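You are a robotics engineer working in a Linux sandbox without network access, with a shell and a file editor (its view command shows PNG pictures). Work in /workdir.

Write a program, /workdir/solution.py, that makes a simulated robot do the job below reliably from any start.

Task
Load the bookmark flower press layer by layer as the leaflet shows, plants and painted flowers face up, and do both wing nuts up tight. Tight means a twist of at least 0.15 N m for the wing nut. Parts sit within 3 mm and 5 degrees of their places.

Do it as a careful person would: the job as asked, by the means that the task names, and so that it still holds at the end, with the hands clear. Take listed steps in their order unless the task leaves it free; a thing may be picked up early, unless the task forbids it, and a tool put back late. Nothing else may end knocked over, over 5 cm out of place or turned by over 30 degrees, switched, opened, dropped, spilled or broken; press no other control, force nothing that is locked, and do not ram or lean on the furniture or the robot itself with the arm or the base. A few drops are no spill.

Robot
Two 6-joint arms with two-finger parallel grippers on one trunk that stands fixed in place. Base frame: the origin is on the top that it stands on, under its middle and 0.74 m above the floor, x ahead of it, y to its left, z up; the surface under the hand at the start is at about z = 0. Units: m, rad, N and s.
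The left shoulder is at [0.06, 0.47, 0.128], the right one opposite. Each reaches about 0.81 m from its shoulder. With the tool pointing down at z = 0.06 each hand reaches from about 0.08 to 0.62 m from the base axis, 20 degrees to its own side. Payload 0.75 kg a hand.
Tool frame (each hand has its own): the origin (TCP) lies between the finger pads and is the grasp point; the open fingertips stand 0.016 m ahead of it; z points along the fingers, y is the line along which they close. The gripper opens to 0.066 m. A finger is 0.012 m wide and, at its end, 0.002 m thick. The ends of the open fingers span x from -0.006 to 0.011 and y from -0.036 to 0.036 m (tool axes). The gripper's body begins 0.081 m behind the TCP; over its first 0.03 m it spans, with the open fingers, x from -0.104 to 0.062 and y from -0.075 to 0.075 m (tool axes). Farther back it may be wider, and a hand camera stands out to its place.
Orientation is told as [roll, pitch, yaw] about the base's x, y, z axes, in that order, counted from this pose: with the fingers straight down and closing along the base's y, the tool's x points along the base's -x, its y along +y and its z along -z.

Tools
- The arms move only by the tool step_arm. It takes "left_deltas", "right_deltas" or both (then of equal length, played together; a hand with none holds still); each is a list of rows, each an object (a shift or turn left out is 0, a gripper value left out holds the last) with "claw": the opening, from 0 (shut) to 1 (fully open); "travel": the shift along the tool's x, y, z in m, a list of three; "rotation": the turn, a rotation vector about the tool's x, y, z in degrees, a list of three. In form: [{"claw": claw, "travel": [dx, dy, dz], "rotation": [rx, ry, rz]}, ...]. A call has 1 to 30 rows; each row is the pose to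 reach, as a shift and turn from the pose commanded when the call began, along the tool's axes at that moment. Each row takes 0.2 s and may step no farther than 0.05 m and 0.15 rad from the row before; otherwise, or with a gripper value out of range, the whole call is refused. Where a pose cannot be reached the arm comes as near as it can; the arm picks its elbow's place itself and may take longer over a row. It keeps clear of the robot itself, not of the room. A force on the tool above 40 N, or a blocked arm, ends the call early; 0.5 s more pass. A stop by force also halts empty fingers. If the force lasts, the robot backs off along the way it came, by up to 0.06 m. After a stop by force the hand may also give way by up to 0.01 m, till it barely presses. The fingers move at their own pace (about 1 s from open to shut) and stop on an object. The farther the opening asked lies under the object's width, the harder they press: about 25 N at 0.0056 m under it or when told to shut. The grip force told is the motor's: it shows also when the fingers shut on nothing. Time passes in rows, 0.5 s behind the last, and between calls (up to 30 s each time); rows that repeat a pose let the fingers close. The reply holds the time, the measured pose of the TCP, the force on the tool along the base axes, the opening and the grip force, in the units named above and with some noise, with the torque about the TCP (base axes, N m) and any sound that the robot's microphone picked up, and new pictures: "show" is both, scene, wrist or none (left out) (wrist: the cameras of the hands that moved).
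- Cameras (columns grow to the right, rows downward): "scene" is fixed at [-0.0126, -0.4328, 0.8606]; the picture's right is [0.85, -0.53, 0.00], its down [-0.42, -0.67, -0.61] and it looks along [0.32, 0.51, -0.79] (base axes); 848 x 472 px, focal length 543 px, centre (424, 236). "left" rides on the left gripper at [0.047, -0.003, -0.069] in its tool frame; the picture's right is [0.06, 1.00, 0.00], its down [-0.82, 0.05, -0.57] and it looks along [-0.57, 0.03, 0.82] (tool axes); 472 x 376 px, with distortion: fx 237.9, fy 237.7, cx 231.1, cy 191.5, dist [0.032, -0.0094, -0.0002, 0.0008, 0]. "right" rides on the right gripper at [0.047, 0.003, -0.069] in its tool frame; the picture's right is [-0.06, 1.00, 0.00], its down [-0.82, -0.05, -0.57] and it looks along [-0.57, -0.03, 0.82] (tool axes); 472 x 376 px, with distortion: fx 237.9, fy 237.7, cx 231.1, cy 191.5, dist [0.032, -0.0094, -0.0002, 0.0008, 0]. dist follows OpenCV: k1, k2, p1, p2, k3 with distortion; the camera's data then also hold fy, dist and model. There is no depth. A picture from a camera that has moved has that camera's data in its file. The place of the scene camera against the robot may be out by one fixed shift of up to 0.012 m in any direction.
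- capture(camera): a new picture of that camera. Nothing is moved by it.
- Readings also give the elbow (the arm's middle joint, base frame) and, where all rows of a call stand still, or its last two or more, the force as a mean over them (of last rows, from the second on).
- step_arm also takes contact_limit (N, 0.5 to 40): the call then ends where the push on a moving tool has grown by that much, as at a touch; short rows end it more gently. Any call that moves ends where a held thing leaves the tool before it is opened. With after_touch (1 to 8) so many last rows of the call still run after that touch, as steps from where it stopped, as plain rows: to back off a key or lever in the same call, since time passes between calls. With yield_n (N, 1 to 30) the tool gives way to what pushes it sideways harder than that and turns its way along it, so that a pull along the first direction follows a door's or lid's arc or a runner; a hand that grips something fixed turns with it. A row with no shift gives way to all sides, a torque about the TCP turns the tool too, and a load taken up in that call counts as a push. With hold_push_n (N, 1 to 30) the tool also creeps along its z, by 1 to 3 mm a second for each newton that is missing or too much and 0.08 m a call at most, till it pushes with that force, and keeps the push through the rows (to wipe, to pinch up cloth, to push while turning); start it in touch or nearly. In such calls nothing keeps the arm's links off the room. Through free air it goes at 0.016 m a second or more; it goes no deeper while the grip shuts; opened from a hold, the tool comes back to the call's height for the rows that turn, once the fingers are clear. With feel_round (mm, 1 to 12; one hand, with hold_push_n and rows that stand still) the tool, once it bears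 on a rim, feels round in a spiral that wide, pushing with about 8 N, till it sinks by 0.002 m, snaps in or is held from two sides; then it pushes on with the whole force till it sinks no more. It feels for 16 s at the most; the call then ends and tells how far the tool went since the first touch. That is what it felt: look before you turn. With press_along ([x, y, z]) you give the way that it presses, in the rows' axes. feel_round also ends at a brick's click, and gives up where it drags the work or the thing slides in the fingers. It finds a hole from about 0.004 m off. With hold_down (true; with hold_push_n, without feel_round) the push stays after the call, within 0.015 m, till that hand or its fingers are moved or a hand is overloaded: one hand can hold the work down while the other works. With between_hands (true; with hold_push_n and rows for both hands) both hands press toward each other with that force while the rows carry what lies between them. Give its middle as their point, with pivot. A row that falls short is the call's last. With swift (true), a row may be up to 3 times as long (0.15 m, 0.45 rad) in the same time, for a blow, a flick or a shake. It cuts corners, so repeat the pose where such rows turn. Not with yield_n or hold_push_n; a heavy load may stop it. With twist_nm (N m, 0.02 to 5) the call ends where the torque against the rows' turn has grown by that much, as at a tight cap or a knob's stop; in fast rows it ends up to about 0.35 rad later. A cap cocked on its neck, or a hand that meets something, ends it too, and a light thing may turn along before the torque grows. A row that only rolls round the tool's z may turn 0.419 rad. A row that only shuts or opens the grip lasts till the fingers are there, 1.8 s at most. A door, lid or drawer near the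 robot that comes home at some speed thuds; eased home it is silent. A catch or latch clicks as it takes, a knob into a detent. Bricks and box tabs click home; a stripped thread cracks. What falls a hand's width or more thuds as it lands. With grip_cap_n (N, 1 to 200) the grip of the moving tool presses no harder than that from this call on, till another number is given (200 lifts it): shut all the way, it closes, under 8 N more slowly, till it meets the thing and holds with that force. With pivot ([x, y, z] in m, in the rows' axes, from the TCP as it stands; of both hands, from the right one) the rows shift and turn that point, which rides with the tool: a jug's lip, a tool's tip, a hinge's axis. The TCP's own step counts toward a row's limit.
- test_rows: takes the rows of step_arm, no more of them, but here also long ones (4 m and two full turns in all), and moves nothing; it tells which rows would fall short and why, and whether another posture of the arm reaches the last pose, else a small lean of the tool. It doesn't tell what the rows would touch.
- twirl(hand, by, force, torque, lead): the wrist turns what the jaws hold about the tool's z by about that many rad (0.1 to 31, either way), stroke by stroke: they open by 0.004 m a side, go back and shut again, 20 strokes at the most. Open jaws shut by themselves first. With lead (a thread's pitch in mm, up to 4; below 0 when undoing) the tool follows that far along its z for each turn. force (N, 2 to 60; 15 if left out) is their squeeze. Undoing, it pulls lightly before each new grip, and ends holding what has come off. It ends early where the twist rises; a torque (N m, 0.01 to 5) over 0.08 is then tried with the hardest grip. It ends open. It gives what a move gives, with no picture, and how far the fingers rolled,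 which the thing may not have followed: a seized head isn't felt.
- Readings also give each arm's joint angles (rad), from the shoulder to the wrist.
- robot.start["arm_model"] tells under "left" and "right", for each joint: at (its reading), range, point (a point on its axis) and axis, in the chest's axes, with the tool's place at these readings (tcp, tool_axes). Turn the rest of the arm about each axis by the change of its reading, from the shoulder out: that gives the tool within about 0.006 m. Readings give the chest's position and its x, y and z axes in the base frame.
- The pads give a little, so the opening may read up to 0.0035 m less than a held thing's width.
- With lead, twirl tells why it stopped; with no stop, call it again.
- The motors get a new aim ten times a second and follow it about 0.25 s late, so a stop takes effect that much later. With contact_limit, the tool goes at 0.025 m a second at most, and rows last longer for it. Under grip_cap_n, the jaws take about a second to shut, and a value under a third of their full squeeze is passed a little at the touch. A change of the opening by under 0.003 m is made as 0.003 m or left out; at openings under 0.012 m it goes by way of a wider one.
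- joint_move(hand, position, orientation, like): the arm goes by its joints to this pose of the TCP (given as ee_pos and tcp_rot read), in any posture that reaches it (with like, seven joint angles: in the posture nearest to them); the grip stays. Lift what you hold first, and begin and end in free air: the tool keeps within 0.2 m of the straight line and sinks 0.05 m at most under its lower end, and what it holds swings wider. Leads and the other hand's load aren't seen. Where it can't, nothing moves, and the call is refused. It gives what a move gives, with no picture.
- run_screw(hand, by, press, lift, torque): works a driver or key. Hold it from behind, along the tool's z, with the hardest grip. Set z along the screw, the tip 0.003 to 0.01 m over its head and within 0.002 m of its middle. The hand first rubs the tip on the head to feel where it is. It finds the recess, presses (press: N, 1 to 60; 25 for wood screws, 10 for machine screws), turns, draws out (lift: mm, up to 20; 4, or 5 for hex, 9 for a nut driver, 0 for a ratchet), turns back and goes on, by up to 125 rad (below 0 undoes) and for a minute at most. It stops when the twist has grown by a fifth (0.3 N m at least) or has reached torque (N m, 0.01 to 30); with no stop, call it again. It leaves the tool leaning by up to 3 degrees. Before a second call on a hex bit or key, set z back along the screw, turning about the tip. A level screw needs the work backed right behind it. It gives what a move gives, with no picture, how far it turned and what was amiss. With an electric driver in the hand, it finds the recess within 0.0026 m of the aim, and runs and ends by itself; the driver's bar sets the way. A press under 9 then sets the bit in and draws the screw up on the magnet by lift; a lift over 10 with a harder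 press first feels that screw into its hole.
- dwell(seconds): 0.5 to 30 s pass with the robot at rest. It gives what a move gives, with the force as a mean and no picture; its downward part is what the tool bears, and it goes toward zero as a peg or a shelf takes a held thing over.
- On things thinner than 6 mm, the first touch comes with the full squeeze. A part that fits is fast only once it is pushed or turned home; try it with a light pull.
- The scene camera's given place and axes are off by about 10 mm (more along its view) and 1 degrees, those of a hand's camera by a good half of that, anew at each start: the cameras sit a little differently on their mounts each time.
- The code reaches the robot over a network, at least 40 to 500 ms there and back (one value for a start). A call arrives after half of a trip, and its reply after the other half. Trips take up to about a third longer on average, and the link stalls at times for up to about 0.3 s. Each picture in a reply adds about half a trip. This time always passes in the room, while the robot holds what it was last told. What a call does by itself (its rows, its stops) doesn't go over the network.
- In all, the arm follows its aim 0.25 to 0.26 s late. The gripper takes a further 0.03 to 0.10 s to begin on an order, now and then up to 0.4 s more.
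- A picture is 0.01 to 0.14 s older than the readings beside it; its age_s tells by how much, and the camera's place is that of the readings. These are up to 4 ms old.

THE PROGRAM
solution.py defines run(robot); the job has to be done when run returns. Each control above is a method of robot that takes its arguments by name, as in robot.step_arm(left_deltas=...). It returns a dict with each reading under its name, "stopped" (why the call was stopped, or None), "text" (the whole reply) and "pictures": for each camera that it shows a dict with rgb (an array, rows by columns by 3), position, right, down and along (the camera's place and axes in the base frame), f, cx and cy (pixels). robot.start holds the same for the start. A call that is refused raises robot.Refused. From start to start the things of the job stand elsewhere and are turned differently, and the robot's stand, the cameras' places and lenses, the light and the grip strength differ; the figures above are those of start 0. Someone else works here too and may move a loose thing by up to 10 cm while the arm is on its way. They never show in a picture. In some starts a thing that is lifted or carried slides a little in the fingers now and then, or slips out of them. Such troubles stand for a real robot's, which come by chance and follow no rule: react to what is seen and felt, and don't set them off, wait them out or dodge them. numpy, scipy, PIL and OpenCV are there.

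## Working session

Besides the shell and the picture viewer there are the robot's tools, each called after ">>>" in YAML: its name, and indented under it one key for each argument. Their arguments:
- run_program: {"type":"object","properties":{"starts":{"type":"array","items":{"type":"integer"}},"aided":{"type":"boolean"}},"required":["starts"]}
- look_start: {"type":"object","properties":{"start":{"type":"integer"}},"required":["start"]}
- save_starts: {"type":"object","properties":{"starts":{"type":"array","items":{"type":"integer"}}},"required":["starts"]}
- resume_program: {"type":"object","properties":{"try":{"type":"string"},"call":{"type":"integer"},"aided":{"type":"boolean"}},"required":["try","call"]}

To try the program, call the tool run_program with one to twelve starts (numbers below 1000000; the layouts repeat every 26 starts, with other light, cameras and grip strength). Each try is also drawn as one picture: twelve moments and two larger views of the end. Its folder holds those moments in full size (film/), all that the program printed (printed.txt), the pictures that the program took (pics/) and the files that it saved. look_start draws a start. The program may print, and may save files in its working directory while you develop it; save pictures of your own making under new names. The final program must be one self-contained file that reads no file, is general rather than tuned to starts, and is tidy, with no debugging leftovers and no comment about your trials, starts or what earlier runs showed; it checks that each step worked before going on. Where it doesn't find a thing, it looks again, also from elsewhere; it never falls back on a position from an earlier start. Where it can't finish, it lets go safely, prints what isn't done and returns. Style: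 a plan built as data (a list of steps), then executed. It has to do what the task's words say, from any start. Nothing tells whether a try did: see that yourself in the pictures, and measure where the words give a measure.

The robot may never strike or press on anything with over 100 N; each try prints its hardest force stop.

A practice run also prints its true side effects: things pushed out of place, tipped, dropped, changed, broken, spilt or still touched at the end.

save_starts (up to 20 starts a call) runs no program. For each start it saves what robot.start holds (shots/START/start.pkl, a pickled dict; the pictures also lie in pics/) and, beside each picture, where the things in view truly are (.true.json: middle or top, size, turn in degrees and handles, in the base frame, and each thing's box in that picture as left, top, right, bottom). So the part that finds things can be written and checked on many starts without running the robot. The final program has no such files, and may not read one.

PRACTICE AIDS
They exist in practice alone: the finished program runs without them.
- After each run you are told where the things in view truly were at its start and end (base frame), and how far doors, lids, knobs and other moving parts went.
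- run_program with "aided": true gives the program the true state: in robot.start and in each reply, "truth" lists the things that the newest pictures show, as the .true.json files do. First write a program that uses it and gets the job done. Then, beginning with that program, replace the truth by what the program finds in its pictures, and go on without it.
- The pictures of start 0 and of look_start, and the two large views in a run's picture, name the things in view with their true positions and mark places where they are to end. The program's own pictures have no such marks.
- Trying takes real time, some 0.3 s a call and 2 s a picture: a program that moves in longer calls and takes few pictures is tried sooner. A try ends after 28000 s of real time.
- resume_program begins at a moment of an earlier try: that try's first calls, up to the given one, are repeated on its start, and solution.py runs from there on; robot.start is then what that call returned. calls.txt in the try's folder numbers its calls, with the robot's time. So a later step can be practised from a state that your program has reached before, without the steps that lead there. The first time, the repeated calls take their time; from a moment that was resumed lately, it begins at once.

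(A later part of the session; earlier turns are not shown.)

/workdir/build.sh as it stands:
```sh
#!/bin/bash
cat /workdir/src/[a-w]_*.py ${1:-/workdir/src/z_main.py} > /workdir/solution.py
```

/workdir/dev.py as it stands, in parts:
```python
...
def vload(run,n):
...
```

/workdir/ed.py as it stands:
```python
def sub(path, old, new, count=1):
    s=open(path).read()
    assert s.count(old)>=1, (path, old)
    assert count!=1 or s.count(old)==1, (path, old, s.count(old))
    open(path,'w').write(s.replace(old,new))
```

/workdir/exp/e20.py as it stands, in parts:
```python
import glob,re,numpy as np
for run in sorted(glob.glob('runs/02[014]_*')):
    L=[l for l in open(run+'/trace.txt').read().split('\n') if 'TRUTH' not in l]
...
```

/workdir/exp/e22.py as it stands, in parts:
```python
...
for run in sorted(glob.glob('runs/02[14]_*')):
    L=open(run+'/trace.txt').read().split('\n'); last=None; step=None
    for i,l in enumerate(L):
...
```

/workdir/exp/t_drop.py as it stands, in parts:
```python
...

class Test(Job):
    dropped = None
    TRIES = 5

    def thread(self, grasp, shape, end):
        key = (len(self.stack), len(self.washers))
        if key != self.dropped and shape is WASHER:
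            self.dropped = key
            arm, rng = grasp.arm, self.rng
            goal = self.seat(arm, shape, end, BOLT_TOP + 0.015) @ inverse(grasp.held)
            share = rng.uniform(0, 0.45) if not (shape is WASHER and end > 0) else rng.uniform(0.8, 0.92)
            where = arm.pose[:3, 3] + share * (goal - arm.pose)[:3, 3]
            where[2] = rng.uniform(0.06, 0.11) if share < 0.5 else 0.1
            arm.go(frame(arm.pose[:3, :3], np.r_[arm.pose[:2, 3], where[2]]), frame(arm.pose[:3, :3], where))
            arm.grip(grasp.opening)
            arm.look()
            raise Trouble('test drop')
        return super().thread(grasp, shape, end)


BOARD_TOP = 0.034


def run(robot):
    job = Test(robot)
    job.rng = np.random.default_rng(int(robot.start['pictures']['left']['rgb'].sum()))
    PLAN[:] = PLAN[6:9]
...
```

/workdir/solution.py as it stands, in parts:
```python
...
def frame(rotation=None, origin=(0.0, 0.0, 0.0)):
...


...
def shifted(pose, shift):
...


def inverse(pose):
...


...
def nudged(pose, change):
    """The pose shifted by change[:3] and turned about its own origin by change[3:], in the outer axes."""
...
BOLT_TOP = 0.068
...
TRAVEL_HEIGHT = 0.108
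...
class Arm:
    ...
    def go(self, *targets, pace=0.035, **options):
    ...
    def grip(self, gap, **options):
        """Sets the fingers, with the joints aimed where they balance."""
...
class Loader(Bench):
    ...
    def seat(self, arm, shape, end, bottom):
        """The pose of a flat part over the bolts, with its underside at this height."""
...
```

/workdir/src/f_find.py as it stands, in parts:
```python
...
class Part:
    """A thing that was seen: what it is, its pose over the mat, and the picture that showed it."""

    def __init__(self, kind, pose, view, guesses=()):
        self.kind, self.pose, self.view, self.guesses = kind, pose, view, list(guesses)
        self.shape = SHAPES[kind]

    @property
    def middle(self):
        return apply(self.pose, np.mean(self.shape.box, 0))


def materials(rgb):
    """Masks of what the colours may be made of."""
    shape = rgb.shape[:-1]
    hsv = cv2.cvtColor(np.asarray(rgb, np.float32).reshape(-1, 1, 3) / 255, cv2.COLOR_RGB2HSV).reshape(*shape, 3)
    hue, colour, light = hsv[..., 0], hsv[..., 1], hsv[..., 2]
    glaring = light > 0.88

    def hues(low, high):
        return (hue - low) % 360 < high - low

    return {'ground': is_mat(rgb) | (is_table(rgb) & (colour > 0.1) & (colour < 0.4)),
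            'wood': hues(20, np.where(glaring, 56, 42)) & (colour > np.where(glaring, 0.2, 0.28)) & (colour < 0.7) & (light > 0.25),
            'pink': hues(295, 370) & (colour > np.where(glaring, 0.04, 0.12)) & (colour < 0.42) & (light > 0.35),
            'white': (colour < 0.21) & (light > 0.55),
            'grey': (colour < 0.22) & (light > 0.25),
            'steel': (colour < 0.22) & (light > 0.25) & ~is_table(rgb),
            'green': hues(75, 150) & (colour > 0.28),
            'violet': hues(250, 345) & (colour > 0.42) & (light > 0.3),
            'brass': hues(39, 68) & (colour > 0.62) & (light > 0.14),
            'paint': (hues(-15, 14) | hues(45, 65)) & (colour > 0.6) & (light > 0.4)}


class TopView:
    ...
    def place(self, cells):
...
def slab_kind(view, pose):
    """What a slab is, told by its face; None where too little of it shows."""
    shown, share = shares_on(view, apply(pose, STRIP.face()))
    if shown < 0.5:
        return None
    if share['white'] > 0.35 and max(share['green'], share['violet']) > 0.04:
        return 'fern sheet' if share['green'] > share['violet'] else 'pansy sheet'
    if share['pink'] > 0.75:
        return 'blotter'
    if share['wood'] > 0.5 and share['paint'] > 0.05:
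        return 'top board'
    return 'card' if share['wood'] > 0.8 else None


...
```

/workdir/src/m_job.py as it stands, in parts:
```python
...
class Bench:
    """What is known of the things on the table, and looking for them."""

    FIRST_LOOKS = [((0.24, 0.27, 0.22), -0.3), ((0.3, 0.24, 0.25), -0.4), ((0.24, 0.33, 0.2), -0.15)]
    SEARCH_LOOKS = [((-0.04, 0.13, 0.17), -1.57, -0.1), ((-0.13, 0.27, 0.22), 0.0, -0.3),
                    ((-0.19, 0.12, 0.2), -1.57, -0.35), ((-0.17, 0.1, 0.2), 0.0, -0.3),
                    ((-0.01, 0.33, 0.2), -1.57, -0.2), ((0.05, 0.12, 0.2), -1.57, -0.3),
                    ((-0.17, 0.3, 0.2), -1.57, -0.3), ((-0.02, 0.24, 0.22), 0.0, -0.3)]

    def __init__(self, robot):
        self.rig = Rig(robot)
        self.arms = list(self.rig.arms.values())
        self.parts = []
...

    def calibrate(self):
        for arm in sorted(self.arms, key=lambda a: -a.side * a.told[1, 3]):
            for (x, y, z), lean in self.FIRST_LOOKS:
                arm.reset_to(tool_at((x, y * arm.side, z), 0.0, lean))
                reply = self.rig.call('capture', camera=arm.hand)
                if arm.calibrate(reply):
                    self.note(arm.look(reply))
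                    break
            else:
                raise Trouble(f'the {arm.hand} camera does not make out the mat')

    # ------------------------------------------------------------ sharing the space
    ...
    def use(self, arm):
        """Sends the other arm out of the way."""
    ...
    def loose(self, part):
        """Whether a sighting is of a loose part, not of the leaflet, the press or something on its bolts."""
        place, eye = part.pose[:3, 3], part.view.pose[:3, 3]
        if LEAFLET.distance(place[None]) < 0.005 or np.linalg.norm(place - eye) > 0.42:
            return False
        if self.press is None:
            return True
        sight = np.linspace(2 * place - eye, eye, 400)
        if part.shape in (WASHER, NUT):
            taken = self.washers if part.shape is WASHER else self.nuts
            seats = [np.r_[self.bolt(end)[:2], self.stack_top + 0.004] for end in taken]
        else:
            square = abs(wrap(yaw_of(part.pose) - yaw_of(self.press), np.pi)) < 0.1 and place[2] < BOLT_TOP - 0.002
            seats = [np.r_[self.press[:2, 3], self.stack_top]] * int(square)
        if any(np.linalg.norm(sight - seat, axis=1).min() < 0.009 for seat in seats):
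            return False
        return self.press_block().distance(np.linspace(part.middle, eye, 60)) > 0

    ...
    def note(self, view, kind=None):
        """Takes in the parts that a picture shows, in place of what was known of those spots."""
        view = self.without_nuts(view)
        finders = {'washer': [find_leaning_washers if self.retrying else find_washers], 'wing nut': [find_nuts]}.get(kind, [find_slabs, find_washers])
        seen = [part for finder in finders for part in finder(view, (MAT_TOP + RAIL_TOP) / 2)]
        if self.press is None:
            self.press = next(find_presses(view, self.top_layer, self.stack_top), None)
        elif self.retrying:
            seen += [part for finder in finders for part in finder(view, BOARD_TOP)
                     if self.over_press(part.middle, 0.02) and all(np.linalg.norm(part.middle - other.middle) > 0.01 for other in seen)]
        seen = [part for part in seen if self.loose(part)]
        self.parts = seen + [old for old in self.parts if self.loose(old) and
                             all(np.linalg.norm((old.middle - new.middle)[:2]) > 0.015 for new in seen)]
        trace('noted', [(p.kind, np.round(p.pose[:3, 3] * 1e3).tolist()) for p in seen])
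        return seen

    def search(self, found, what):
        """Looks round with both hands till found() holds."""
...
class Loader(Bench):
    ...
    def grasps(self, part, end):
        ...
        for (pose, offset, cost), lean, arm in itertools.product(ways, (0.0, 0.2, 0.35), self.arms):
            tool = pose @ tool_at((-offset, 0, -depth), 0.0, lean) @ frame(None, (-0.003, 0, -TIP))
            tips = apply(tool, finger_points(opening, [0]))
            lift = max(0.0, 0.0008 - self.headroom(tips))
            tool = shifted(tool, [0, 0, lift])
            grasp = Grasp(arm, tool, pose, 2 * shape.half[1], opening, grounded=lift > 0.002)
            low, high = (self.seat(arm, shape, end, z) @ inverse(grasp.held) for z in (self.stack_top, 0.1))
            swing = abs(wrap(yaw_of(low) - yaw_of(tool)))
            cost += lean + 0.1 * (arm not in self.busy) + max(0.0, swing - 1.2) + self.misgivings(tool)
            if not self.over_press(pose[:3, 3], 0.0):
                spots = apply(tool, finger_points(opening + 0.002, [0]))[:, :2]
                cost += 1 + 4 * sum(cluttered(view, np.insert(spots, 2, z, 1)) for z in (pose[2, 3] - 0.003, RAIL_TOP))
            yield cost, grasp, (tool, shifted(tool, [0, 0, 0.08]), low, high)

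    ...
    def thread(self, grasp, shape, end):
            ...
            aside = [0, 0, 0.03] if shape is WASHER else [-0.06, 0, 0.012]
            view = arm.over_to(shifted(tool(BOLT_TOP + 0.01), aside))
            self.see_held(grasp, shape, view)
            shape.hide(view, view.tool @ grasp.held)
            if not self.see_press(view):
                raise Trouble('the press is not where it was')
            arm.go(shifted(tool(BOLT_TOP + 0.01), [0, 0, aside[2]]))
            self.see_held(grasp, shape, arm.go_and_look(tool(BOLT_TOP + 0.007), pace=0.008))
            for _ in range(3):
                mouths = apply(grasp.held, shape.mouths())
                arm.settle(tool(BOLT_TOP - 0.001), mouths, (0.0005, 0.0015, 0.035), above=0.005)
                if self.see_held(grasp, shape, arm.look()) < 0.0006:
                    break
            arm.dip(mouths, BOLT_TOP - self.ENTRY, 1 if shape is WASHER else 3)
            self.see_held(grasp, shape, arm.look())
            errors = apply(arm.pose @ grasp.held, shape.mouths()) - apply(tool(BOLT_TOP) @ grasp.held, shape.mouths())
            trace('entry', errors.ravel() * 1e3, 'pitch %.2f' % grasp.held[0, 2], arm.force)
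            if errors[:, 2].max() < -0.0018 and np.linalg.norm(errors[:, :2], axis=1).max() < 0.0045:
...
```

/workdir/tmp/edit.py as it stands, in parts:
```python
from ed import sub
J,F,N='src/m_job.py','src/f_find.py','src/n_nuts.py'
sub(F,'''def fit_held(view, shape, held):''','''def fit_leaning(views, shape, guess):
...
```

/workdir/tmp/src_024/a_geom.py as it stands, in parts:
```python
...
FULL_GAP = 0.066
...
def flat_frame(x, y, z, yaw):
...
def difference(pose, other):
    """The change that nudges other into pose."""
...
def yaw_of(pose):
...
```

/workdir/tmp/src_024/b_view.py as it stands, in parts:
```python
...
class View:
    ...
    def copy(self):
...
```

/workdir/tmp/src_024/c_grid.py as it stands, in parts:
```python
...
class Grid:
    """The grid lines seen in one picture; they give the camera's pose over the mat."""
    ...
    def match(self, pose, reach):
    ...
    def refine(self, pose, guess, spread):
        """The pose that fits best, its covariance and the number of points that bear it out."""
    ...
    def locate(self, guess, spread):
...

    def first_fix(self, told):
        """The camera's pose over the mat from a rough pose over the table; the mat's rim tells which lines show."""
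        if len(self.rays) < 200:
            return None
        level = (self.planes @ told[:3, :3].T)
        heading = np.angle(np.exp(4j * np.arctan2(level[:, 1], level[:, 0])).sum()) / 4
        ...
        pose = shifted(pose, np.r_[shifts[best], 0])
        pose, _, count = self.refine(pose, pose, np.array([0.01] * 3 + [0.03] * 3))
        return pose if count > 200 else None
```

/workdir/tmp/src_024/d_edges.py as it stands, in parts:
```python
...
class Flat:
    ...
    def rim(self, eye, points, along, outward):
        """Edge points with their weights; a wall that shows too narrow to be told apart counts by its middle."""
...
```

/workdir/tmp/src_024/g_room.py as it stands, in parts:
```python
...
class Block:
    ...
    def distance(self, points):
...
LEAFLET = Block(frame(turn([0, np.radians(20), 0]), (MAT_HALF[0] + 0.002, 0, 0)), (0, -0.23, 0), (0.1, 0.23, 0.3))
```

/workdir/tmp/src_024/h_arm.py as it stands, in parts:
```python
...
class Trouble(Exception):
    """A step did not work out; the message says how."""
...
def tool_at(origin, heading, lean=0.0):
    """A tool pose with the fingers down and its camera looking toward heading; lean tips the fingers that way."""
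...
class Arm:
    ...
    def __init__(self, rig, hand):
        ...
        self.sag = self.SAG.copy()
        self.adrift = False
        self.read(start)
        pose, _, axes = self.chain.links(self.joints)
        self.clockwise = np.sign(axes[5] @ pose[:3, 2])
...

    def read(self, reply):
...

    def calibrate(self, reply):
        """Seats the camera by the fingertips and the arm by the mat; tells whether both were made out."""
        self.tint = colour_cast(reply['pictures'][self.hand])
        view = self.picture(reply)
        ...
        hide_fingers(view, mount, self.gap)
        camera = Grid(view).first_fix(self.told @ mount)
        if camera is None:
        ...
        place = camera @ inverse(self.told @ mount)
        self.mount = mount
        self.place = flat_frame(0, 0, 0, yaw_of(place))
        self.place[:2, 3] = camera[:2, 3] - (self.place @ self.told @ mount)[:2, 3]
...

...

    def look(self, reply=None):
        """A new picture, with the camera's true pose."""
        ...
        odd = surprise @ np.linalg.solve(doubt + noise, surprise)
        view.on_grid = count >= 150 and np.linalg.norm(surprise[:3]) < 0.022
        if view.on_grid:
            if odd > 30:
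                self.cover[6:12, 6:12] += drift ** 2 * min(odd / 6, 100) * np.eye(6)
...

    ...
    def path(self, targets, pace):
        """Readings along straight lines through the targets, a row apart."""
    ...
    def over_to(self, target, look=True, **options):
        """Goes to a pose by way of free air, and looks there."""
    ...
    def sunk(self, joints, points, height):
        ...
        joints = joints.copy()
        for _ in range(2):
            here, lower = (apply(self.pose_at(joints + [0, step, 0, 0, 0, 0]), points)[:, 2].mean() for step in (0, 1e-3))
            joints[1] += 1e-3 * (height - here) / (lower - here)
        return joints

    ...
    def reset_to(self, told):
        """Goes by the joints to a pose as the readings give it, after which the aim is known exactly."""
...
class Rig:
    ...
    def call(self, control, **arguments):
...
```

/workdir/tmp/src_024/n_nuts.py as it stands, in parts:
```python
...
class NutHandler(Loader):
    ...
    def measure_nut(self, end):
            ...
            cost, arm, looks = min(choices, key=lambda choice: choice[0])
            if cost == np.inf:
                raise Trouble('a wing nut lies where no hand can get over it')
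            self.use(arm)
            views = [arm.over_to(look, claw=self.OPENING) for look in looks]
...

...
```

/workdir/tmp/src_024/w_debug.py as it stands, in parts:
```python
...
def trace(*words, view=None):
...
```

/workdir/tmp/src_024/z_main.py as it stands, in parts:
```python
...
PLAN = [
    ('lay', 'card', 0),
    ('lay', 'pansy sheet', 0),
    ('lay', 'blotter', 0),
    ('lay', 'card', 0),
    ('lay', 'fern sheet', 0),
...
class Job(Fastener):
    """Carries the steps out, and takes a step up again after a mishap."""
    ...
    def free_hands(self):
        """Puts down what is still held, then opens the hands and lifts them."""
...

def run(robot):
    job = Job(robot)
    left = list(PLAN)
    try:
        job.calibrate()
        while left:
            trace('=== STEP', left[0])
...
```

```bash
cd /workdir && python - <<'EOF'
from ed import sub
f='src/f_find.py'
sub(f,"""    if share['pink'] > 0.75:
        return 'blotter'
""","""    if share['pink'] > (0.05 if share['white'] > 0.9 else 0.75):
        return 'blotter'
""")
sub(f,"'white': (colour < 0.21) & (light > 0.55),","'white': (colour < 0.21) & (light > 0.42),")
f='src/h_arm.py'
sub(f,"""    def calibrate(self, reply):
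        \"\"\"Seats the camera by the fingertips and the arm by the mat; tells whether both were made out.\"\"\"
""","""    def calibrate(self, reply, least):
        \"\"\"Seats the camera by the fingertips and the arm by at least so many grid points; tells whether it could.\"\"\"
""")
sub(f,"camera = Grid(view).first_fix(self.told @ mount)","camera = Grid(view).first_fix(self.told @ mount, least)")
sub(f,"""        self.mount = mount
        self.place = flat_frame(0, 0, 0, yaw_of(place))""","""        self.mount, self.offsets, self.doubts = mount, np.zeros(6), 0
        self.place = flat_frame(0, 0, 0, yaw_of(place))""")
sub(f,"""        self.adrift = False
        self.read(start)""","""        self.adrift = False
        self.doubts = 0
        self.read(start)""")
sub(f,"""        view.on_grid = count >= 150 and np.linalg.norm(surprise[:3]) < 0.022
        if view.on_grid:
            if odd > 30:""","""        if count >= 150:
            self.doubts = self.doubts + 1 if np.linalg.norm(surprise[:3]) > 0.022 else 0
        if self.lost:
            raise Trouble(f'the {self.hand} arm is not where its readings put it')
        if count >= 150 and not self.doubts:
            if odd > 30:""")
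sub(f,"""    def look(self, reply=None):""","""    @property
    def lost(self):
        \"\"\"Whether the grid has shown far from where it was expected, twice running.\"\"\"
        return self.doubts > 1

    def look(self, reply=None):""")
f='src/c_grid.py'
sub(f,"def first_fix(self, told):","def first_fix(self, told, least):")
sub(f,"if len(self.rays) < 200:","if len(self.rays) < least:")
sub(f,"""        pose, _, count = self.refine(pose, pose, np.array([0.01] * 3 + [0.03] * 3))
        return pose if count > 200 else None""","""        for _ in range(2):
            pose, _, count = self.locate(pose, np.array([0.01] * 3 + [0.03] * 3))
        return pose if count > least else None""")
f='src/m_job.py'
sub(f,"""    SEARCH_LOOKS = [""","""    BEARING_LOOKS = [((-0.13, 0.22, 0.22), -0.3), ((-0.13, 0.27, 0.2), -0.2), ((-0.08, 0.2, 0.25), -0.4)]
    SEARCH_LOOKS = [""")
sub(f,"""    def calibrate(self):
        for arm in sorted(self.arms, key=lambda a: -a.side * a.told[1, 3]):
            for (x, y, z), lean in self.FIRST_LOOKS:
                arm.reset_to(tool_at((x, y * arm.side, z), 0.0, lean))
                reply = self.rig.call('capture', camera=arm.hand)
                if arm.calibrate(reply):
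                    self.note(arm.look(reply))
                    break
            else:
                raise Trouble(f'the {arm.hand} camera does not make out the mat')
""","""    def find_mat(self):
        \"\"\"Tells each arm roughly where the mat lies, from places that are given by the readings alone.\"\"\"
        for arm in sorted(self.arms, key=lambda a: -a.side * a.told[1, 3]):
            for (x, y, z), lean in self.FIRST_LOOKS:
                arm.reset_to(tool_at((x, y * arm.side, z), 0.0, lean))
                if arm.calibrate(self.rig.call('capture', camera=arm.hand), 200):
                    break
            else:
                raise Trouble(f'the {arm.hand} camera does not make out the mat')

    def take_bearings(self, arm):
        \"\"\"Seats an arm afresh, from a place where its camera sees much of the mat's grid and rim.\"\"\"
        for (x, y, z), lean in self.BEARING_LOOKS:
            reply = arm.over_to(tool_at((x, y * arm.side, z), 0.0, lean), look=False, show=True, hold=2, claw=FULL_GAP)
            if arm.calibrate(reply, 600):
                break
        self.note(arm.look(reply))
""")
sub(f,"""        if LEAFLET.distance(place[None]) < 0.005 or np.linalg.norm(place - eye) > 0.42:""",
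"""        if LEAFLET.distance(np.linspace(place, eye, 60)) < 0.005 or np.linalg.norm(place - eye) > 0.42:""")
sub(f,"""            cost += lean + 0.1 * (arm not in self.busy) + max""","""            cost += lean + 0.1 * (arm not in self.busy) + 0.5 * (arm.side == -end) + max""")
f='src/n_nuts.py'
sub(f,"""            if cost == np.inf:
                raise Trouble('a wing nut lies where no hand can get over it')
""","""            if cost == np.inf:
                continue
""")
f='src/z_main.py'
sub(f,"""        job.calibrate()
""","""        job.find_mat()
        for arm in job.arms:
            job.take_bearings(arm)
""")
sub(f,"""                if self.retrying:
                    self.free_hands()
""","""                if self.retrying:
                    self.free_hands()
                for arm in self.arms:
                    if arm.lost or attempt % 4 == 3:
                        self.use(arm)
                        self.take_bearings(arm)
""")
EOF
grep -n "on_grid" src/*.py; cat > exp/e23.py <<'EOF'
import sys,time,re,collections
sys.path.insert(0,'/workdir')
from dev import *
for run in sorted(glob.glob('runs/02[14]_*')):
    out=[]
    for n in (1,2):
        v=vload(run,n); ref=v.pose.copy(); t=time.time()
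        g=Grid(v); p=g.first_fix(v.told,200)
        out.append('%s %d'%(np.round(difference(p,ref)*1e3,1),g.match(p,.7)[0].sum()) if p is not None else None)
    print(run[-10:],out)
EOF
python exp/e23.py
```

```text
021_start1 ['[-0.5  0.3 -0.3 -1.  -1.7 -0. ] 798', '[ 0.   0.   0.  -0.1  0.  -0. ] 960']
21_start10 ['[-0.1  0.2 -0.1 -0.7 -0.4 -0.1] 751', '[-0.1 -0.2 -0.1  0.5 -0.4  0.1] 1062']
21_start12 ['[-0.1  0.2 -0.2 -0.7 -0.6 -0.1] 903', '[-0.1  0.  -0.  -0.1 -0.3 -0. ] 870']
21_start14 ['[-0.1 -0.4 -0.2  1.4 -0.6  0.1] 539', '[-0.  -0.  -0.   0.  -0.1  0. ] 1254']
21_start15 ['[-0. -0. -0.  0. -0.  0.] 913', '[-0.1 -0.2 -0.1  0.5 -0.4  0.1] 965']
21_start17 ['[-0.1  0.1 -0.1 -0.4 -0.5 -0. ] 853', '[ 0.   0.   0.  -0.1  0.1 -0. ] 923']
021_start2 ['[-0.1  0.1 -0.1 -0.5 -0.4 -0.1] 821', '[-0.1  0.  -0.  -0.  -0.2 -0. ] 892']
21_start20 ['[-0.1  0.  -0.  -0.2 -0.3  0. ] 1052', '[-0.2 -0.1 -0.1  0.5 -0.7  0. ] 787']
21_start21 ['[ 0.   0.1 -0.  -0.4  0.1 -0.1] 795', '[-0.2 -0.1 -0.1  0.3 -0.5  0. ] 939']
21_start24 ['[-0.   0.1 -0.  -0.3 -0.1 -0. ] 835', '[-0.1 -0.  -0.1  0.1 -0.4 -0. ] 1061']
021_start3 ['[-0.1  0.3 -0.1 -0.8 -0.3 -0.1] 763', '[ 0.   0.1  0.  -0.2  0.1 -0. ] 1010']
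021_start4 ['[-0.1  0.  -0.1 -0.2 -0.3 -0. ] 1020', '[-0.  -0.  -0.   0.1 -0.1 -0. ] 1034']
24_start26 ['[ 0.   0.1  0.  -0.2  0.  -0.1] 768', '[-0.1  0.1 -0.1 -0.3 -0.4 -0. ] 1014']
24_start31 ['[-0.1  0.  -0.  -0.  -0.2  0. ] 944', '[-0.1 -0.  -0.   0.1 -0.2 -0. ] 1054']
24_start32 ['[-0.1 -0.  -0.1 -0.  -0.3  0. ] 886', '[-0.1 -0.1 -0.1  0.4 -0.3  0.1] 991']
24_start33 ['[-0.1  0.1 -0.1 -0.3 -0.3 -0. ] 849', '[-0.1  0.  -0.  -0.  -0.2 -0. ] 939']
24_start34 ['[ 0.1 -0.   0.   0.1  0.2 -0. ] 836', '[-0.1 -0.  -0.1  0.1 -0.3 -0. ] 919']
24_start35 ['[ 0.  -0.1  0.   0.2  0.2  0. ] 809', '[-0. -0. -0.  0. -0.  0.] 1141']
24_start37 ['[-0.1  0.1 -0.1 -0.3 -0.3 -0. ] 968', '[-0.   0.1  0.  -0.4 -0.1 -0.1] 962']
24_start39 ['[-0.1  0.2 -0.1 -0.5 -0.3 -0.1] 961', '[-0.1 -0.1 -0.1  0.4 -0.4  0. ] 1036']
24_start42 ['[-0.1  0.1 -0.1 -0.4 -0.5 -0. ] 1002', '[-0.  -0.  -0.   0.1 -0.1  0. ] 1051']
24_start44 ['[ 0.1 -1.9  0.3  5.9  0.4  0.6] 676', '[-0.   0.  -0.  -0.  -0.1 -0. ] 1026']
24_start45 ['[-0.1  0.  -0.1 -0.1 -0.4 -0. ] 1201', '[ -4.7  18.1  -2.8 -32.1 -16.3  -2.6] 611']
24_start48 ['[-0.2 -0.2 -0.2  0.9 -0.7  0.1] 630', '[-0.   0.  -0.  -0.1 -0.1 -0. ] 1198']
```

```bash
cd /workdir && sed -i 's/        for _ in range(2):\n            pose, _, count = self.locate/XX/' src/c_grid.py && python - <<'EOF'
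from ed import sub
sub('src/c_grid.py',"""        for _ in range(2):
            pose, _, count = self.locate""","""        for _ in range(3):
            pose, _, count = self.locate""")
import glob,re,numpy as np
for run in sorted(glob.glob('runs/02[014]_*')):
    if '024_start45' in run: continue
    for l in open(run+'/trace.txt'):
        m=re.search(r'look (\w+) n (\d+) surprise \[(.*?)\] odd (\d+)',l)
        if m:
            s=np.array([float(x) for x in m.group(3).split()])
            if (np.linalg.norm(s[:3])>11 or int(m.group(4))>30) and int(m.group(2))>=150: print(run[-11:],l.strip()[:150])
EOF
```

```text
020_start17 c9 t26 v5 look right n 1774 surprise [ 10.8  -4.8   2.4 -23.8   6.4  -2.1] odd 6 tool [ -31.1 -137.   167.3]
020_start21 c8 t23 v4 look right n 1125 surprise [-11.5  13.4   0.1  15.3  -1.7   2.2] odd 5 tool [ 76.1 -68.5 104.7]
/020_start8 c6 t13 v3 look left n 2124 surprise [10.4  4.   1.9 24.3 -0.8 -0.1] odd 4 tool [-31.3 135.7 170.3]
024_start31 c195 t0 v74 look left n 1586 surprise [ 0.2 -0.  -1.4  2.7  2.4 -0.1] odd 32 tool [-12.3  79.6  77.5]
024_start32 c186 t0 v58 look left n 1437 surprise [ 0.3 -0.5  1.  -5.3 -3.6  0.4] odd 39 tool [-14.7  57.   82. ]
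024_start32 c190 t0 v59 look left n 1434 surprise [-0.4  0.5 -0.4  4.5  3.5  0.1] odd 34 tool [-12.   52.4  77. ]
024_start35 c6 t14 v3 look left n 1855 surprise [11.2  4.1  1.6 22.8  3.9  0.4] odd 4 tool [-29.6 135.4 169.5]
024_start37 c169 t0 v57 look right n 947 surprise [-0.8 -0.3 -0.9 -0.1  2.3 -4.4] odd 37 tool [-15.4 -45.7  91.5]
024_start37 c172 t0 v58 look right n 896 surprise [ 0.5  0.3  0.9 -0.3 -2.5  5. ] odd 35 tool [-16. -46.  84.]
024_start39 c19 t0 v9 look left n 1285 surprise [-0.1  0.2 -1.   5.7  4.2  0.6] odd 35 tool [-15.4  60.2  80.5]
024_start39 c21 t0 v10 look left n 1284 surprise [ 0.4 -0.3  0.9 -5.4 -2.9 -0.1] odd 34 tool [-14.6  59.2  75.8]
```

```bash
cd /workdir && python - <<'EOF'
s=open('src/z_main.py').read()
test='''class Test(Job):
    dropped = None
    TRIES = 4

    def thread(self, grasp, shape, end):
        key = (len(self.stack), len(self.washers))
        if key != self.dropped:
            self.dropped = key
            arm, rng = grasp.arm, self.rng
            goal = shifted(self.seat(arm, shape, end, BOLT_TOP + 0.022) @ inverse(grasp.held), [-0.06, 0, 0])
            share = rng.uniform(0.15, 1.0)
            here = frame(arm.pose[:3, :3], np.r_[arm.pose[:2, 3], TRAVEL_HEIGHT])
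            goal[2, 3] = TRAVEL_HEIGHT
            trace('DROP at', share)
            arm.go(here, nudged(here, share * difference(goal, here)))
            arm.grip(grasp.opening)
            arm.look()
            raise Trouble('test drop')
        return super().thread(grasp, shape, end)


def run(robot):
    job = Test(robot)
    job.rng = np.random.default_rng(int(robot.start['pictures']['left']['rgb'].sum()))
    PLAN[:] = PLAN[:6]
'''
open('exp/t_drop2.py','w').write(s.replace("def run(robot):\n    job = Job(robot)\n",test))
EOF
./build.sh exp/t_drop2.py; python -c "import ast;ast.parse(open('solution.py').read())"
```

```text
(no output)
```

>>> run_program:
  starts: [45,1,2,20]
  aided: true

```text
start 45: the program ran to its end; ended at 942 s after 277 calls; force stops 0; side effects: none; picture: runs/025_start45/film.png
truly, at the start (base frame, m): corrugated card middle [0.275, 0.34, 0.019], turned -90.0 degrees; pansy sheet middle [0.37, -0.17, 0.019], turned -90.0 degrees; pink blotter middle [0.465, 0.34, 0.019], turned -90.0 degrees; corrugated card middle [0.465, -0.17, 0.019], turned -90.0 degrees; fern sheet middle [0.37, 0.34, 0.019], turned -90.0 degrees; pink blotter middle [0.275, -0.17, 0.019], turned -90.0 degrees; painted top board middle [0.47, 0.085, 0.014], turned -90.0 degrees; washer middle [0.26, 0.11, 0.018], turned -90.0 degrees; washer middle [0.26, 0.06, 0.018], turned -90.0 degrees; wing nut middle [0.236, 0.214, 0.015], turned -54.0 degrees; wing nut middle [0.077, 0.07, 0.007], turned 103.0 degrees; press base middle [0.36, 0.085, 0.038], turned -90.0 degrees; blue project board middle [0.375, 0.085, 0.009], turned -90.0 degrees; coloured pencil middle [0.631, 0.561, 0.09], turned -160.0 degrees; coloured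 pencil middle [0.663, 0.547, 0.084], turned -70.0 degrees; coloured pencil middle [0.648, 0.59, 0.073], turned 110.0 degrees
truly, at the end (base frame, m): corrugated card middle [0.361, 0.085, 0.025], turned -90.0 degrees; pansy sheet middle [0.359, 0.085, 0.029], turned -90.0 degrees; pink blotter middle [0.36, 0.085, 0.033], turned 90.0 degrees; corrugated card middle [0.303, 0.08, 0.015], turned -90.0 degrees; fern sheet middle [0.369, 0.34, 0.019], turned -90.0 degrees; pink blotter middle [0.275, -0.17, 0.019], turned -90.0 degrees; painted top board middle [0.47, 0.085, 0.014], turned -90.0 degrees; washer middle [0.26, 0.11, 0.018], turned -89.0 degrees; washer middle [0.26, 0.06, 0.018], turned -90.0 degrees; wing nut middle [0.237, 0.213, 0.015], turned -54.0 degrees; wing nut middle [0.077, 0.07, 0.007], turned 103.0 degrees; pink t-shirt middle [0.311, -0.457, 0.032], its own corners (two of the hem, then the upper outer ends) [[0.209, -0.484, 0.002], [0.298, -0.499, 0.001], [0.384, -0.529, 0.003], [0.273, -0.364, 0.001]], the middle of its top edge [0.407, -0.423, 0.009], 23% lying open; coloured pencil middle [0.631, 0.561, 0.09], turned -160.0 degrees; coloured pencil middle [0.663, 0.547, 0.084], turned -70.0 degrees; coloured pencil middle [0.648, 0.59, 0.073], turned 110.0 degrees; press base middle [0.36, 0.085, 0.038], turned -90.0 degrees
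card: test drop
pansy sheet: test drop
blotter: test drop
card: test drop
card: the card is not where it was seen
card: the card lies where no hand can take it
card: the card is not where it was seen
Stopped, since the card did not go into its place. Not done: lay card, lay fern sheet, lay blotter

start 1: the program ran to its end; ended at 509 s after 270 calls; force stops 0; side effects: none; picture: runs/025_start1/film.png
truly, at the start (base frame, m): corrugated card middle [0.275, 0.24, 0.019], turned -90.0 degrees; pansy sheet middle [0.37, -0.27, 0.019], turned -90.0 degrees; pink blotter middle [0.465, 0.24, 0.019], turned -90.0 degrees; corrugated card middle [0.465, -0.27, 0.019], turned -90.0 degrees; fern sheet middle [0.37, 0.24, 0.019], turned -90.0 degrees; pink blotter middle [0.275, -0.27, 0.019], turned -90.0 degrees; painted top board middle [0.47, -0.015, 0.014], turned -90.0 degrees; washer middle [0.26, 0.01, 0.018], turned -90.0 degrees; washer middle [0.26, -0.04, 0.018], turned -90.0 degrees; wing nut middle [0.207, 0.109, 0.009], turned -148.0 degrees; wing nut middle [0.215, -0.049, 0.015], turned -152.0 degrees; press base middle [0.36, -0.015, 0.038], turned -90.0 degrees; blue project board middle [0.375, -0.015, 0.009], turned -90.0 degrees; coloured pencil middle [0.631, 0.461, 0.09], turned -160.0 degrees; coloured pencil middle [0.663, 0.447, 0.084], turned -70.0 degrees; leaflet middle [0.635, -0.015, 0.133], turned -90.0 degrees
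truly, at the end (base frame, m): corrugated card middle [0.36, -0.013, 0.025], turned -89.0 degrees; pansy sheet middle [0.36, -0.013, 0.029], turned -90.0 degrees; pink blotter middle [0.361, -0.014, 0.033], turned -90.0 degrees; corrugated card middle [0.361, -0.013, 0.037], turned -90.0 degrees; fern sheet middle [0.36, -0.014, 0.041], turned -90.0 degrees; pink blotter middle [0.36, -0.014, 0.045], turned -90.0 degrees; painted top board middle [0.47, -0.015, 0.014], turned -90.0 degrees; washer middle [0.26, 0.01, 0.018], turned -90.0 degrees; washer middle [0.26, -0.04, 0.018], turned -90.0 degrees; wing nut middle [0.205, 0.109, 0.007], turned -153.0 degrees; wing nut middle [0.216, -0.048, 0.015], turned -152.0 degrees; pink t-shirt middle [0.311, -0.557, 0.032], its own corners (two of the hem, then the upper outer ends) [[0.209, -0.584, 0.002], [0.298, -0.599, 0.001], [0.384, -0.629, 0.003], [0.273, -0.464, 0.001]], the middle of its top edge [0.407, -0.523, 0.009], 23% lying open; coloured pencil middle [0.631, 0.461, 0.09], turned -160.0 degrees; coloured pencil middle [0.663, 0.447, 0.084], turned -70.0 degrees; coloured pencil middle [0.648, 0.49, 0.073], turned 110.0 degrees; press base middle [0.36, -0.014, 0.038], turned -90.0 degrees
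card: test drop
pansy sheet: test drop
blotter: test drop
card: test drop
fern sheet: test drop
blotter: test drop

start 2: the program ran to its end; ended at 718 s after 252 calls; force stops 0; side effects: none; picture: runs/025_start2/film.png
truly, at the start (base frame, m): corrugated card middle [0.275, 0.24, 0.019], turned -90.0 degrees; pansy sheet middle [0.37, -0.27, 0.019], turned -90.0 degrees; pink blotter middle [0.465, 0.24, 0.019], turned -90.0 degrees; corrugated card middle [0.465, -0.27, 0.019], turned -90.0 degrees; fern sheet middle [0.37, 0.24, 0.019], turned -90.0 degrees; pink blotter middle [0.275, -0.27, 0.019], turned -90.0 degrees; painted top board middle [0.441, -0.06, 0.014], turned 94.0 degrees; washer middle [0.26, 0.01, 0.018], turned -90.0 degrees; washer middle [0.26, -0.04, 0.018], turned -90.0 degrees; wing nut middle [0.232, 0.047, 0.015], turned -11.0 degrees; wing nut middle [0.21, -0.062, 0.007], turned 136.0 degrees; press base middle [0.36, -0.015, 0.038], turned -90.0 degrees; blue project board middle [0.375, -0.015, 0.009], turned -90.0 degrees; leaflet middle [0.635, -0.015, 0.133], turned -90.0 degrees; coloured pencil middle [0.631, 0.461, 0.09], turned -160.0 degrees; coloured pencil middle [0.663, 0.447, 0.084], turned -70.0 degrees
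truly, at the end (base frame, m): corrugated card middle [0.36, -0.013, 0.025], turned -90.0 degrees; pansy sheet middle [0.359, -0.014, 0.029], turned -90.0 degrees; pink blotter middle [0.36, -0.013, 0.033], turned 90.0 degrees; corrugated card middle [0.359, -0.014, 0.037], turned -90.0 degrees; fern sheet middle [0.334, 0.151, 0.028], turned -99.0 degrees; pink blotter middle [0.275, -0.27, 0.019], turned -90.0 degrees; painted top board middle [0.441, -0.06, 0.014], turned 94.0 degrees; washer middle [0.257, 0.017, 0.018], turned 177.0 degrees; washer middle [0.26, -0.04, 0.018], turned -90.0 degrees; wing nut middle [0.233, 0.046, 0.015], turned -11.0 degrees; wing nut middle [0.211, -0.062, 0.007], turned 136.0 degrees; pink t-shirt middle [0.311, -0.557, 0.032], its own corners (two of the hem, then the upper outer ends) [[0.209, -0.584, 0.002], [0.298, -0.599, 0.001], [0.384, -0.629, 0.003], [0.273, -0.464, 0.001]], the middle of its top edge [0.407, -0.523, 0.009], 23% lying open; coloured pencil middle [0.631, 0.461, 0.09], turned -160.0 degrees; coloured pencil middle [0.663, 0.447, 0.084], turned -70.0 degrees; coloured pencil middle [0.648, 0.49, 0.073], turned 110.0 degrees; press base middle [0.36, -0.014, 0.038], turned -90.0 degrees
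card: test drop
pansy sheet: test drop
blotter: test drop
card: test drop
fern sheet: test drop
fern sheet: the fern sheet is not where it was seen
fern sheet: the fern sheet is not where it was seen
fern sheet: the fern sheet is not where it was seen
Stopped, since the fern sheet did not go into its place. Not done: lay fern sheet, lay blotter

start 20: the program ran to its end; ended at 1570 s after 397 calls; force stops 0; side effects: none; picture: runs/025_start20/film.png
truly, at the start (base frame, m): corrugated card middle [0.275, 0.29, 0.019], turned -90.0 degrees; pansy sheet middle [0.37, -0.22, 0.019], turned -90.0 degrees; pink blotter middle [0.465, 0.29, 0.019], turned -90.0 degrees; corrugated card middle [0.465, -0.22, 0.019], turned -90.0 degrees; fern sheet middle [0.37, 0.29, 0.019], turned -90.0 degrees; pink blotter middle [0.275, -0.22, 0.019], turned -90.0 degrees; painted top board middle [0.47, 0.035, 0.014], turned -90.0 degrees; washer middle [0.26, 0.06, 0.018], turned -90.0 degrees; washer middle [0.26, 0.01, 0.018], turned -90.0 degrees; wing nut middle [0.298, 0.161, 0.015], turned 136.0 degrees; wing nut middle [0.211, -0.069, 0.011], turned -9.0 degrees; press base middle [0.36, 0.035, 0.038], turned -90.0 degrees; blue project board middle [0.375, 0.035, 0.009], turned -90.0 degrees; leaflet middle [0.635, 0.065, 0.133], turned -90.0 degrees; coloured pencil middle [0.631, 0.511, 0.09], turned -160.0 degrees; coloured pencil middle [0.663, 0.497, 0.084], turned -70.0 degrees
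truly, at the end (base frame, m): corrugated card middle [0.361, 0.035, 0.025], turned -89.0 degrees; pansy sheet middle [0.36, 0.035, 0.029], turned -89.0 degrees; pink blotter middle [0.361, 0.034, 0.033], turned -90.0 degrees; corrugated card middle [0.32, -0.052, 0.027], turned -75.0 degrees; fern sheet middle [0.365, 0.29, 0.019], turned -93.0 degrees; pink blotter middle [0.275, -0.22, 0.019], turned -90.0 degrees; painted top board middle [0.47, 0.035, 0.014], turned -90.0 degrees; washer middle [0.26, 0.06, 0.018], turned -90.0 degrees; washer middle [0.26, 0.01, 0.018], turned -90.0 degrees; wing nut middle [0.299, 0.16, 0.015], turned 136.0 degrees; wing nut middle [0.21, -0.069, 0.011], turned -8.0 degrees; pink t-shirt middle [0.311, -0.507, 0.032], its own corners (two of the hem, then the upper outer ends) [[0.21, -0.534, 0.002], [0.298, -0.548, 0.001], [0.384, -0.579, 0.003], [0.273, -0.413, 0.001]], the middle of its top edge [0.407, -0.473, 0.009], 23% lying open; press base middle [0.361, 0.034, 0.038], turned -89.0 degrees; pencil pot middle [0.655, 0.52, 0.05], turned -90.0 degrees; blue project board middle [0.375, 0.035, 0.009], turned -90.0 degrees
card: test drop
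pansy sheet: test drop
blotter: test drop
blotter: the fingers did not close on the part
card: test drop
card: the card is not where it was seen
card: the card is not where it was seen
card: the card is not where it was seen
Stopped, since the card did not go into its place. Not done: lay card, lay fern sheet, lay blotter
```

```bash
cd /workdir; for s in 45 2 20; do echo "#### $s"; f=runs/025_start$s/trace.txt; n=$(grep -n "DROP at" $f | tail -1 | cut -d: -f1); tail -n +$n $f | grep -v "TRUTH \(press\|blue\|col\|pink t\|leaf\|penc\|paint\|wing\)" | sed 's/ surprise \[[^]]*\]//; s/  */ /g' | cut -c1-200 | head -34; done
```

```text
#### 45
c139 t288 DROP at 0.9855518390909133
c142 t0 v52 look right n 992 odd 2 tool [-72.8 -66.9 109.1]
c142 t0 TROUBLE test drop
c142 t0 TRUTH corrugated card [0.361, 0.085, 0.025] -90.0 0 
c142 t0 TRUTH pansy sheet [0.359, 0.085, 0.029] -90.0 0 
c142 t0 TRUTH pink blotter [0.36, 0.085, 0.033] 90.0 0 
c142 t0 TRUTH corrugated card [0.303, 0.08, 0.015] -90.0 10 
c142 t0 TRUTH fern sheet [0.369, 0.34, 0.019] -90.0 0 
c142 t0 TRUTH pink blotter [0.275, -0.17, 0.019] -90.0 0 
c142 t0 TRUTH washer [0.26, 0.11, 0.018] -89.0 0 
c142 t0 TRUTH washer [0.26, 0.06, 0.018] -90.0 0 
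c147 t304 v53 look left n 1599 odd 2 tool [-15.6 -42. 138.4]
c147 t304 press [-14.9 0.2] 0.93 [-13.9 0.2] 90.81 0.65 ['0.58', '0.65', '0.60']
c147 t304 noted [('fern sheet', [-6.0, 255.0, 21.0]), ('washer', [-115.0, -25.0, 19.0])]
c147 t304 in place? [ 0.4 0.1 -0. -2.3 0.1 -0. ] 0.75 ('blotter', np.False_)
c148 t313 v54 look left n 2165 odd 1 tool [-39.4 130.4 172.6]
c148 t313 noted [('washer', [-115.0, -25.0, 19.0]), ('washer', [-115.0, 25.0, 19.0])]
c150 t323 v55 look right n 2050 odd 1 tool [ -40.2 -128.1 166.8]
c150 t323 noted [('card', [-71.0, -8.0, 22.0]), ('washer', [-115.0, 25.0, 19.0]), ('washer', [-115.0, -25.0, 19.0])]
c152 t334 v56 look left n 1522 odd 2 tool [-73.5 52.3 129.3]
c152 t334 noted [('blotter', [-100.0, -254.0, 21.0]), ('washer', [-115.0, -25.0, 19.0]), ('washer', [-115.0, 25.0, 19.0])]
c153 t338 v57 look left n 2191 odd 3 tool [-40. 128.9 172.3]
c153 t338 noted [('washer', [-115.0, -25.0, 19.0]), ('washer', [-115.0, 25.0, 19.0])]
c155 t348 v58 look right n 2025 odd 4 tool [ -41. -129.7 167.6]
c155 t348 noted [('card', [-71.0, -8.0, 23.0]), ('washer', [-115.0, 25.0, 19.0]), ('washer', [-115.0, -25.0, 19.0])]
c157 t358 v59 look left n 1503 odd 1 tool [-70.7 51. 130.3]
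c157 t358 noted [('blotter', [-100.0, -255.0, 21.0]), ('washer', [-115.0, 25.0, 19.0]), ('washer', [-115.0, -25.0, 19.0])]
c158 t362 v60 look left n 2143 odd 3 tool [-40.3 130.9 170.9]
c158 t362 noted [('washer', [-115.0, 25.0, 19.0]), ('washer', [-115.0, -24.0, 19.0])]
c160 t372 v61 look right n 1979 odd 1 tool [ -40.4 -130.2 166.4]
c160 t372 noted [('card', [-71.0, -8.0, 22.0]), ('washer', [-115.0, -25.0, 19.0]), ('washer', [-115.0, 24.0, 19.0])]
c162 t383 v62 look left n 1550 odd 1 tool [-70.8 53.1 128.6]
c162 t383 noted [('blotter', [-100.0, -255.0, 21.0]), ('washer', [-115.0, 25.0, 19.0]), ('washer', [-115.0, -25.0, 19.0])]
c163 t386 v63 look left n 2173 odd 4 tool [-39.3 130.5 169.4]
#### 2
c175 t394 DROP at 0.33152806724536643
c178 t0 v66 look left n 1745 odd 2 tool [-31.8 228. 106.7]
c178 t0 TROUBLE test drop
c178 t0 TRUTH corrugated card [0.36, -0.013, 0.025] -90.0 0 
c178 t0 TRUTH pansy sheet [0.359, -0.014, 0.029] -90.0 0 
c178 t0 TRUTH pink blotter [0.36, -0.013, 0.033] 90.0 0 
c178 t0 TRUTH corrugated card [0.359, -0.014, 0.037] -90.0 0 
c178 t0 TRUTH fern sheet [0.334, 0.151, 0.028] -99.0 10 
c178 t0 TRUTH pink blotter [0.275, -0.27, 0.019] -90.0 0 
c178 t0 TRUTH washer [0.257, 0.017, 0.018] 177.0 90 
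c178 t0 TRUTH washer [0.26, -0.04, 0.018] -90.0 0 
c183 t410 v67 look right n 1711 odd 1 tool [-17.7 -45.3 139.4]
c183 t410 press [-16.1 0.7] 0.57 [-15.9 -0.3] 89.80 0.83 ['0.83', '0.83', '0.83']
c183 t410 noted [('top board', [66.0, -45.0, 20.0]), ('washer', [-115.0, -25.0, 19.0])]
c183 t410 in place? [0.1 1.1 0. 0.3 1.1 0. ] 0.73 ('card', np.False_)
c184 t416 v68 look right n 2197 odd 1 tool [ -39.9 -131.2 169.7]
c184 t416 noted [('washer', [-115.0, -25.0, 19.0])]
c186 t426 v69 look left n 2117 odd 0 tool [-40.5 131.3 165.8]
c186 t426 noted [('top board', [66.0, -45.0, 20.0]), ('fern sheet', [-41.0, 166.0, 31.0]), ('washer', [-115.0, -25.0, 19.0])]
c187 t432 v70 look left n 1476 odd 1 tool [-30.2 224.5 112.1]
c187 t432 noted [('top board', [66.0, -45.0, 20.0])]
c188 t436 v71 look left n 2178 odd 0 tool [-39.9 127.7 167.7]
c188 t436 noted [('top board', [66.0, -45.0, 20.0]), ('fern sheet', [-41.0, 166.0, 31.0]), ('washer', [-115.0, -25.0, 19.0])]
c189 t441 v72 look left n 1464 odd 1 tool [-32.7 222.9 107.5]
c189 t441 noted [('top board', [64.0, -27.0, 22.0]), ('washer', [-115.0, -24.0, 19.0])]
c190 t445 v73 look left n 2157 odd 17 tool [-42. 129.6 166.7]
c190 t445 noted [('top board', [66.0, -45.0, 20.0]), ('fern sheet', [-41.0, 166.0, 31.0]), ('washer', [-115.0, -25.0, 19.0])]
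c191 t451 v74 look left n 1461 odd 6 tool [-30.7 225.5 108.8]
c191 t451 noted [('top board', [64.0, -28.0, 22.0])]
c192 t455 v75 look left n 2134 odd 3 tool [-40.6 129.1 166. ]
c192 t455 noted [('top board', [66.0, -45.0, 20.0]), ('fern sheet', [-40.0, 166.0, 31.0]), ('washer', [-115.0, -25.0, 19.0])]
c193 t461 v76 look left n 1428 odd 1 tool [-30.8 226. 108.2]
c193 t461 noted [('top board', [64.0, -28.0, 22.0]), ('washer', [-115.0, -24.0, 19.0])]
c194 t465 v77 look left n 2109 odd 1 tool [-43. 131.6 167.6]
#### 20
c156 t371 DROP at 0.6803345951045375
c159 t0 v55 look right n 1835 odd 2 tool [ -22.5 -137.5 108.6]
c159 t0 TROUBLE test drop
c159 t0 TRUTH corrugated card [0.361, 0.035, 0.025] -89.0 0 
c159 t0 TRUTH pansy sheet [0.36, 0.035, 0.029] -89.0 0 
c159 t0 TRUTH pink blotter [0.361, 0.034, 0.033] -90.0 180 
c159 t0 TRUTH corrugated card [0.32, -0.052, 0.027] -75.0 41 
c159 t0 TRUTH fern sheet [0.365, 0.29, 0.019] -93.0 0 
c159 t0 TRUTH pink blotter [0.275, -0.22, 0.019] -90.0 0 
c159 t0 TRUTH washer [0.26, 0.06, 0.018] -90.0 0 
c159 t0 TRUTH washer [0.26, 0.01, 0.018] -90.0 0 
c164 t388 v56 look left n 1809 odd 1 tool [-16.9 -45.7 137.2]
c164 t388 press [-14.1 -1.3] 0.89 [-13.7 -1.1] 91.16 0.77 ['0.77', '0.74', '0.77']
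c164 t388 noted [('fern sheet', [-10.0, 254.0, 21.0]), ('washer', [-115.0, -25.0, 19.0])]
c164 t388 in place? [ 0.5 0. -0. -1.5 0. -0. ] 0.65 ('blotter', np.False_)
c165 t397 v57 look left n 2322 odd 1 tool [-39.9 129.7 171.4]
c165 t397 noted [('top board', [95.0, -0.0, 20.0]), ('washer', [-115.0, -25.0, 19.0]), ('washer', [-115.0, 25.0, 19.0])]
c167 t408 v58 look right n 2062 odd 3 tool [ -42. -131. 166.8]
c167 t408 noted [('washer', [-115.0, -25.0, 19.0]), ('washer', [-115.0, 25.0, 19.0])]
c168 t414 v59 look right n 1310 odd 2 tool [-129.8 -270. 222.5]
c168 t414 noted [('blotter', [-100.0, -255.0, 21.0]), ('washer', [-115.0, -25.0, 19.0])]
c170 t421 v60 look left n 1204 odd 1 tool [-129.8 271.7 219.8]
c170 t421 noted [('fern sheet', [-10.0, 255.0, 21.0]), ('washer', [-115.0, 25.0, 19.0])]
c171 t428 v61 look left n 1304 odd 1 tool [-193.9 121.2 197.1]
c171 t428 noted [('card', [-50.0, -92.0, 21.0]), ('fern sheet', [-9.0, 255.0, 21.0]), ('washer', [-115.0, -25.0, 19.0]), ('washer', [-115.0, 25.0, 19.0])]
c173 t441 v62 look right n 1671 odd 1 tool [ -30.8 -161.5 102.7]
c173 t441 noted [('washer', [-115.0, 25.0, 19.0]), ('washer', [-115.0, -26.0, 19.0])]
c174 t445 v63 look right n 2063 odd 1 tool [ -40.6 -129. 168.4]
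c174 t445 noted [('washer', [-115.0, -25.0, 19.0]), ('washer', [-115.0, 25.0, 19.0])]
c176 t455 v64 look left n 2272 odd 2 tool [-39.8 130.5 165.6]
c176 t455 noted [('top board', [95.0, -0.0, 20.0]), ('washer', [-115.0, 25.0, 19.0]), ('washer', [-115.0, -25.0, 19.0])]
c177 t463 v65 look left n 1261 odd 1 tool [-130. 270.4 221.9]
c177 t463 noted [('fern sheet', [-10.0, 255.0, 21.0]), ('washer', [-115.0, 25.0, 19.0])]
c179 t470 v66 look right n 1346 odd 1 tool [-129.4 -271.6 219.1]
```

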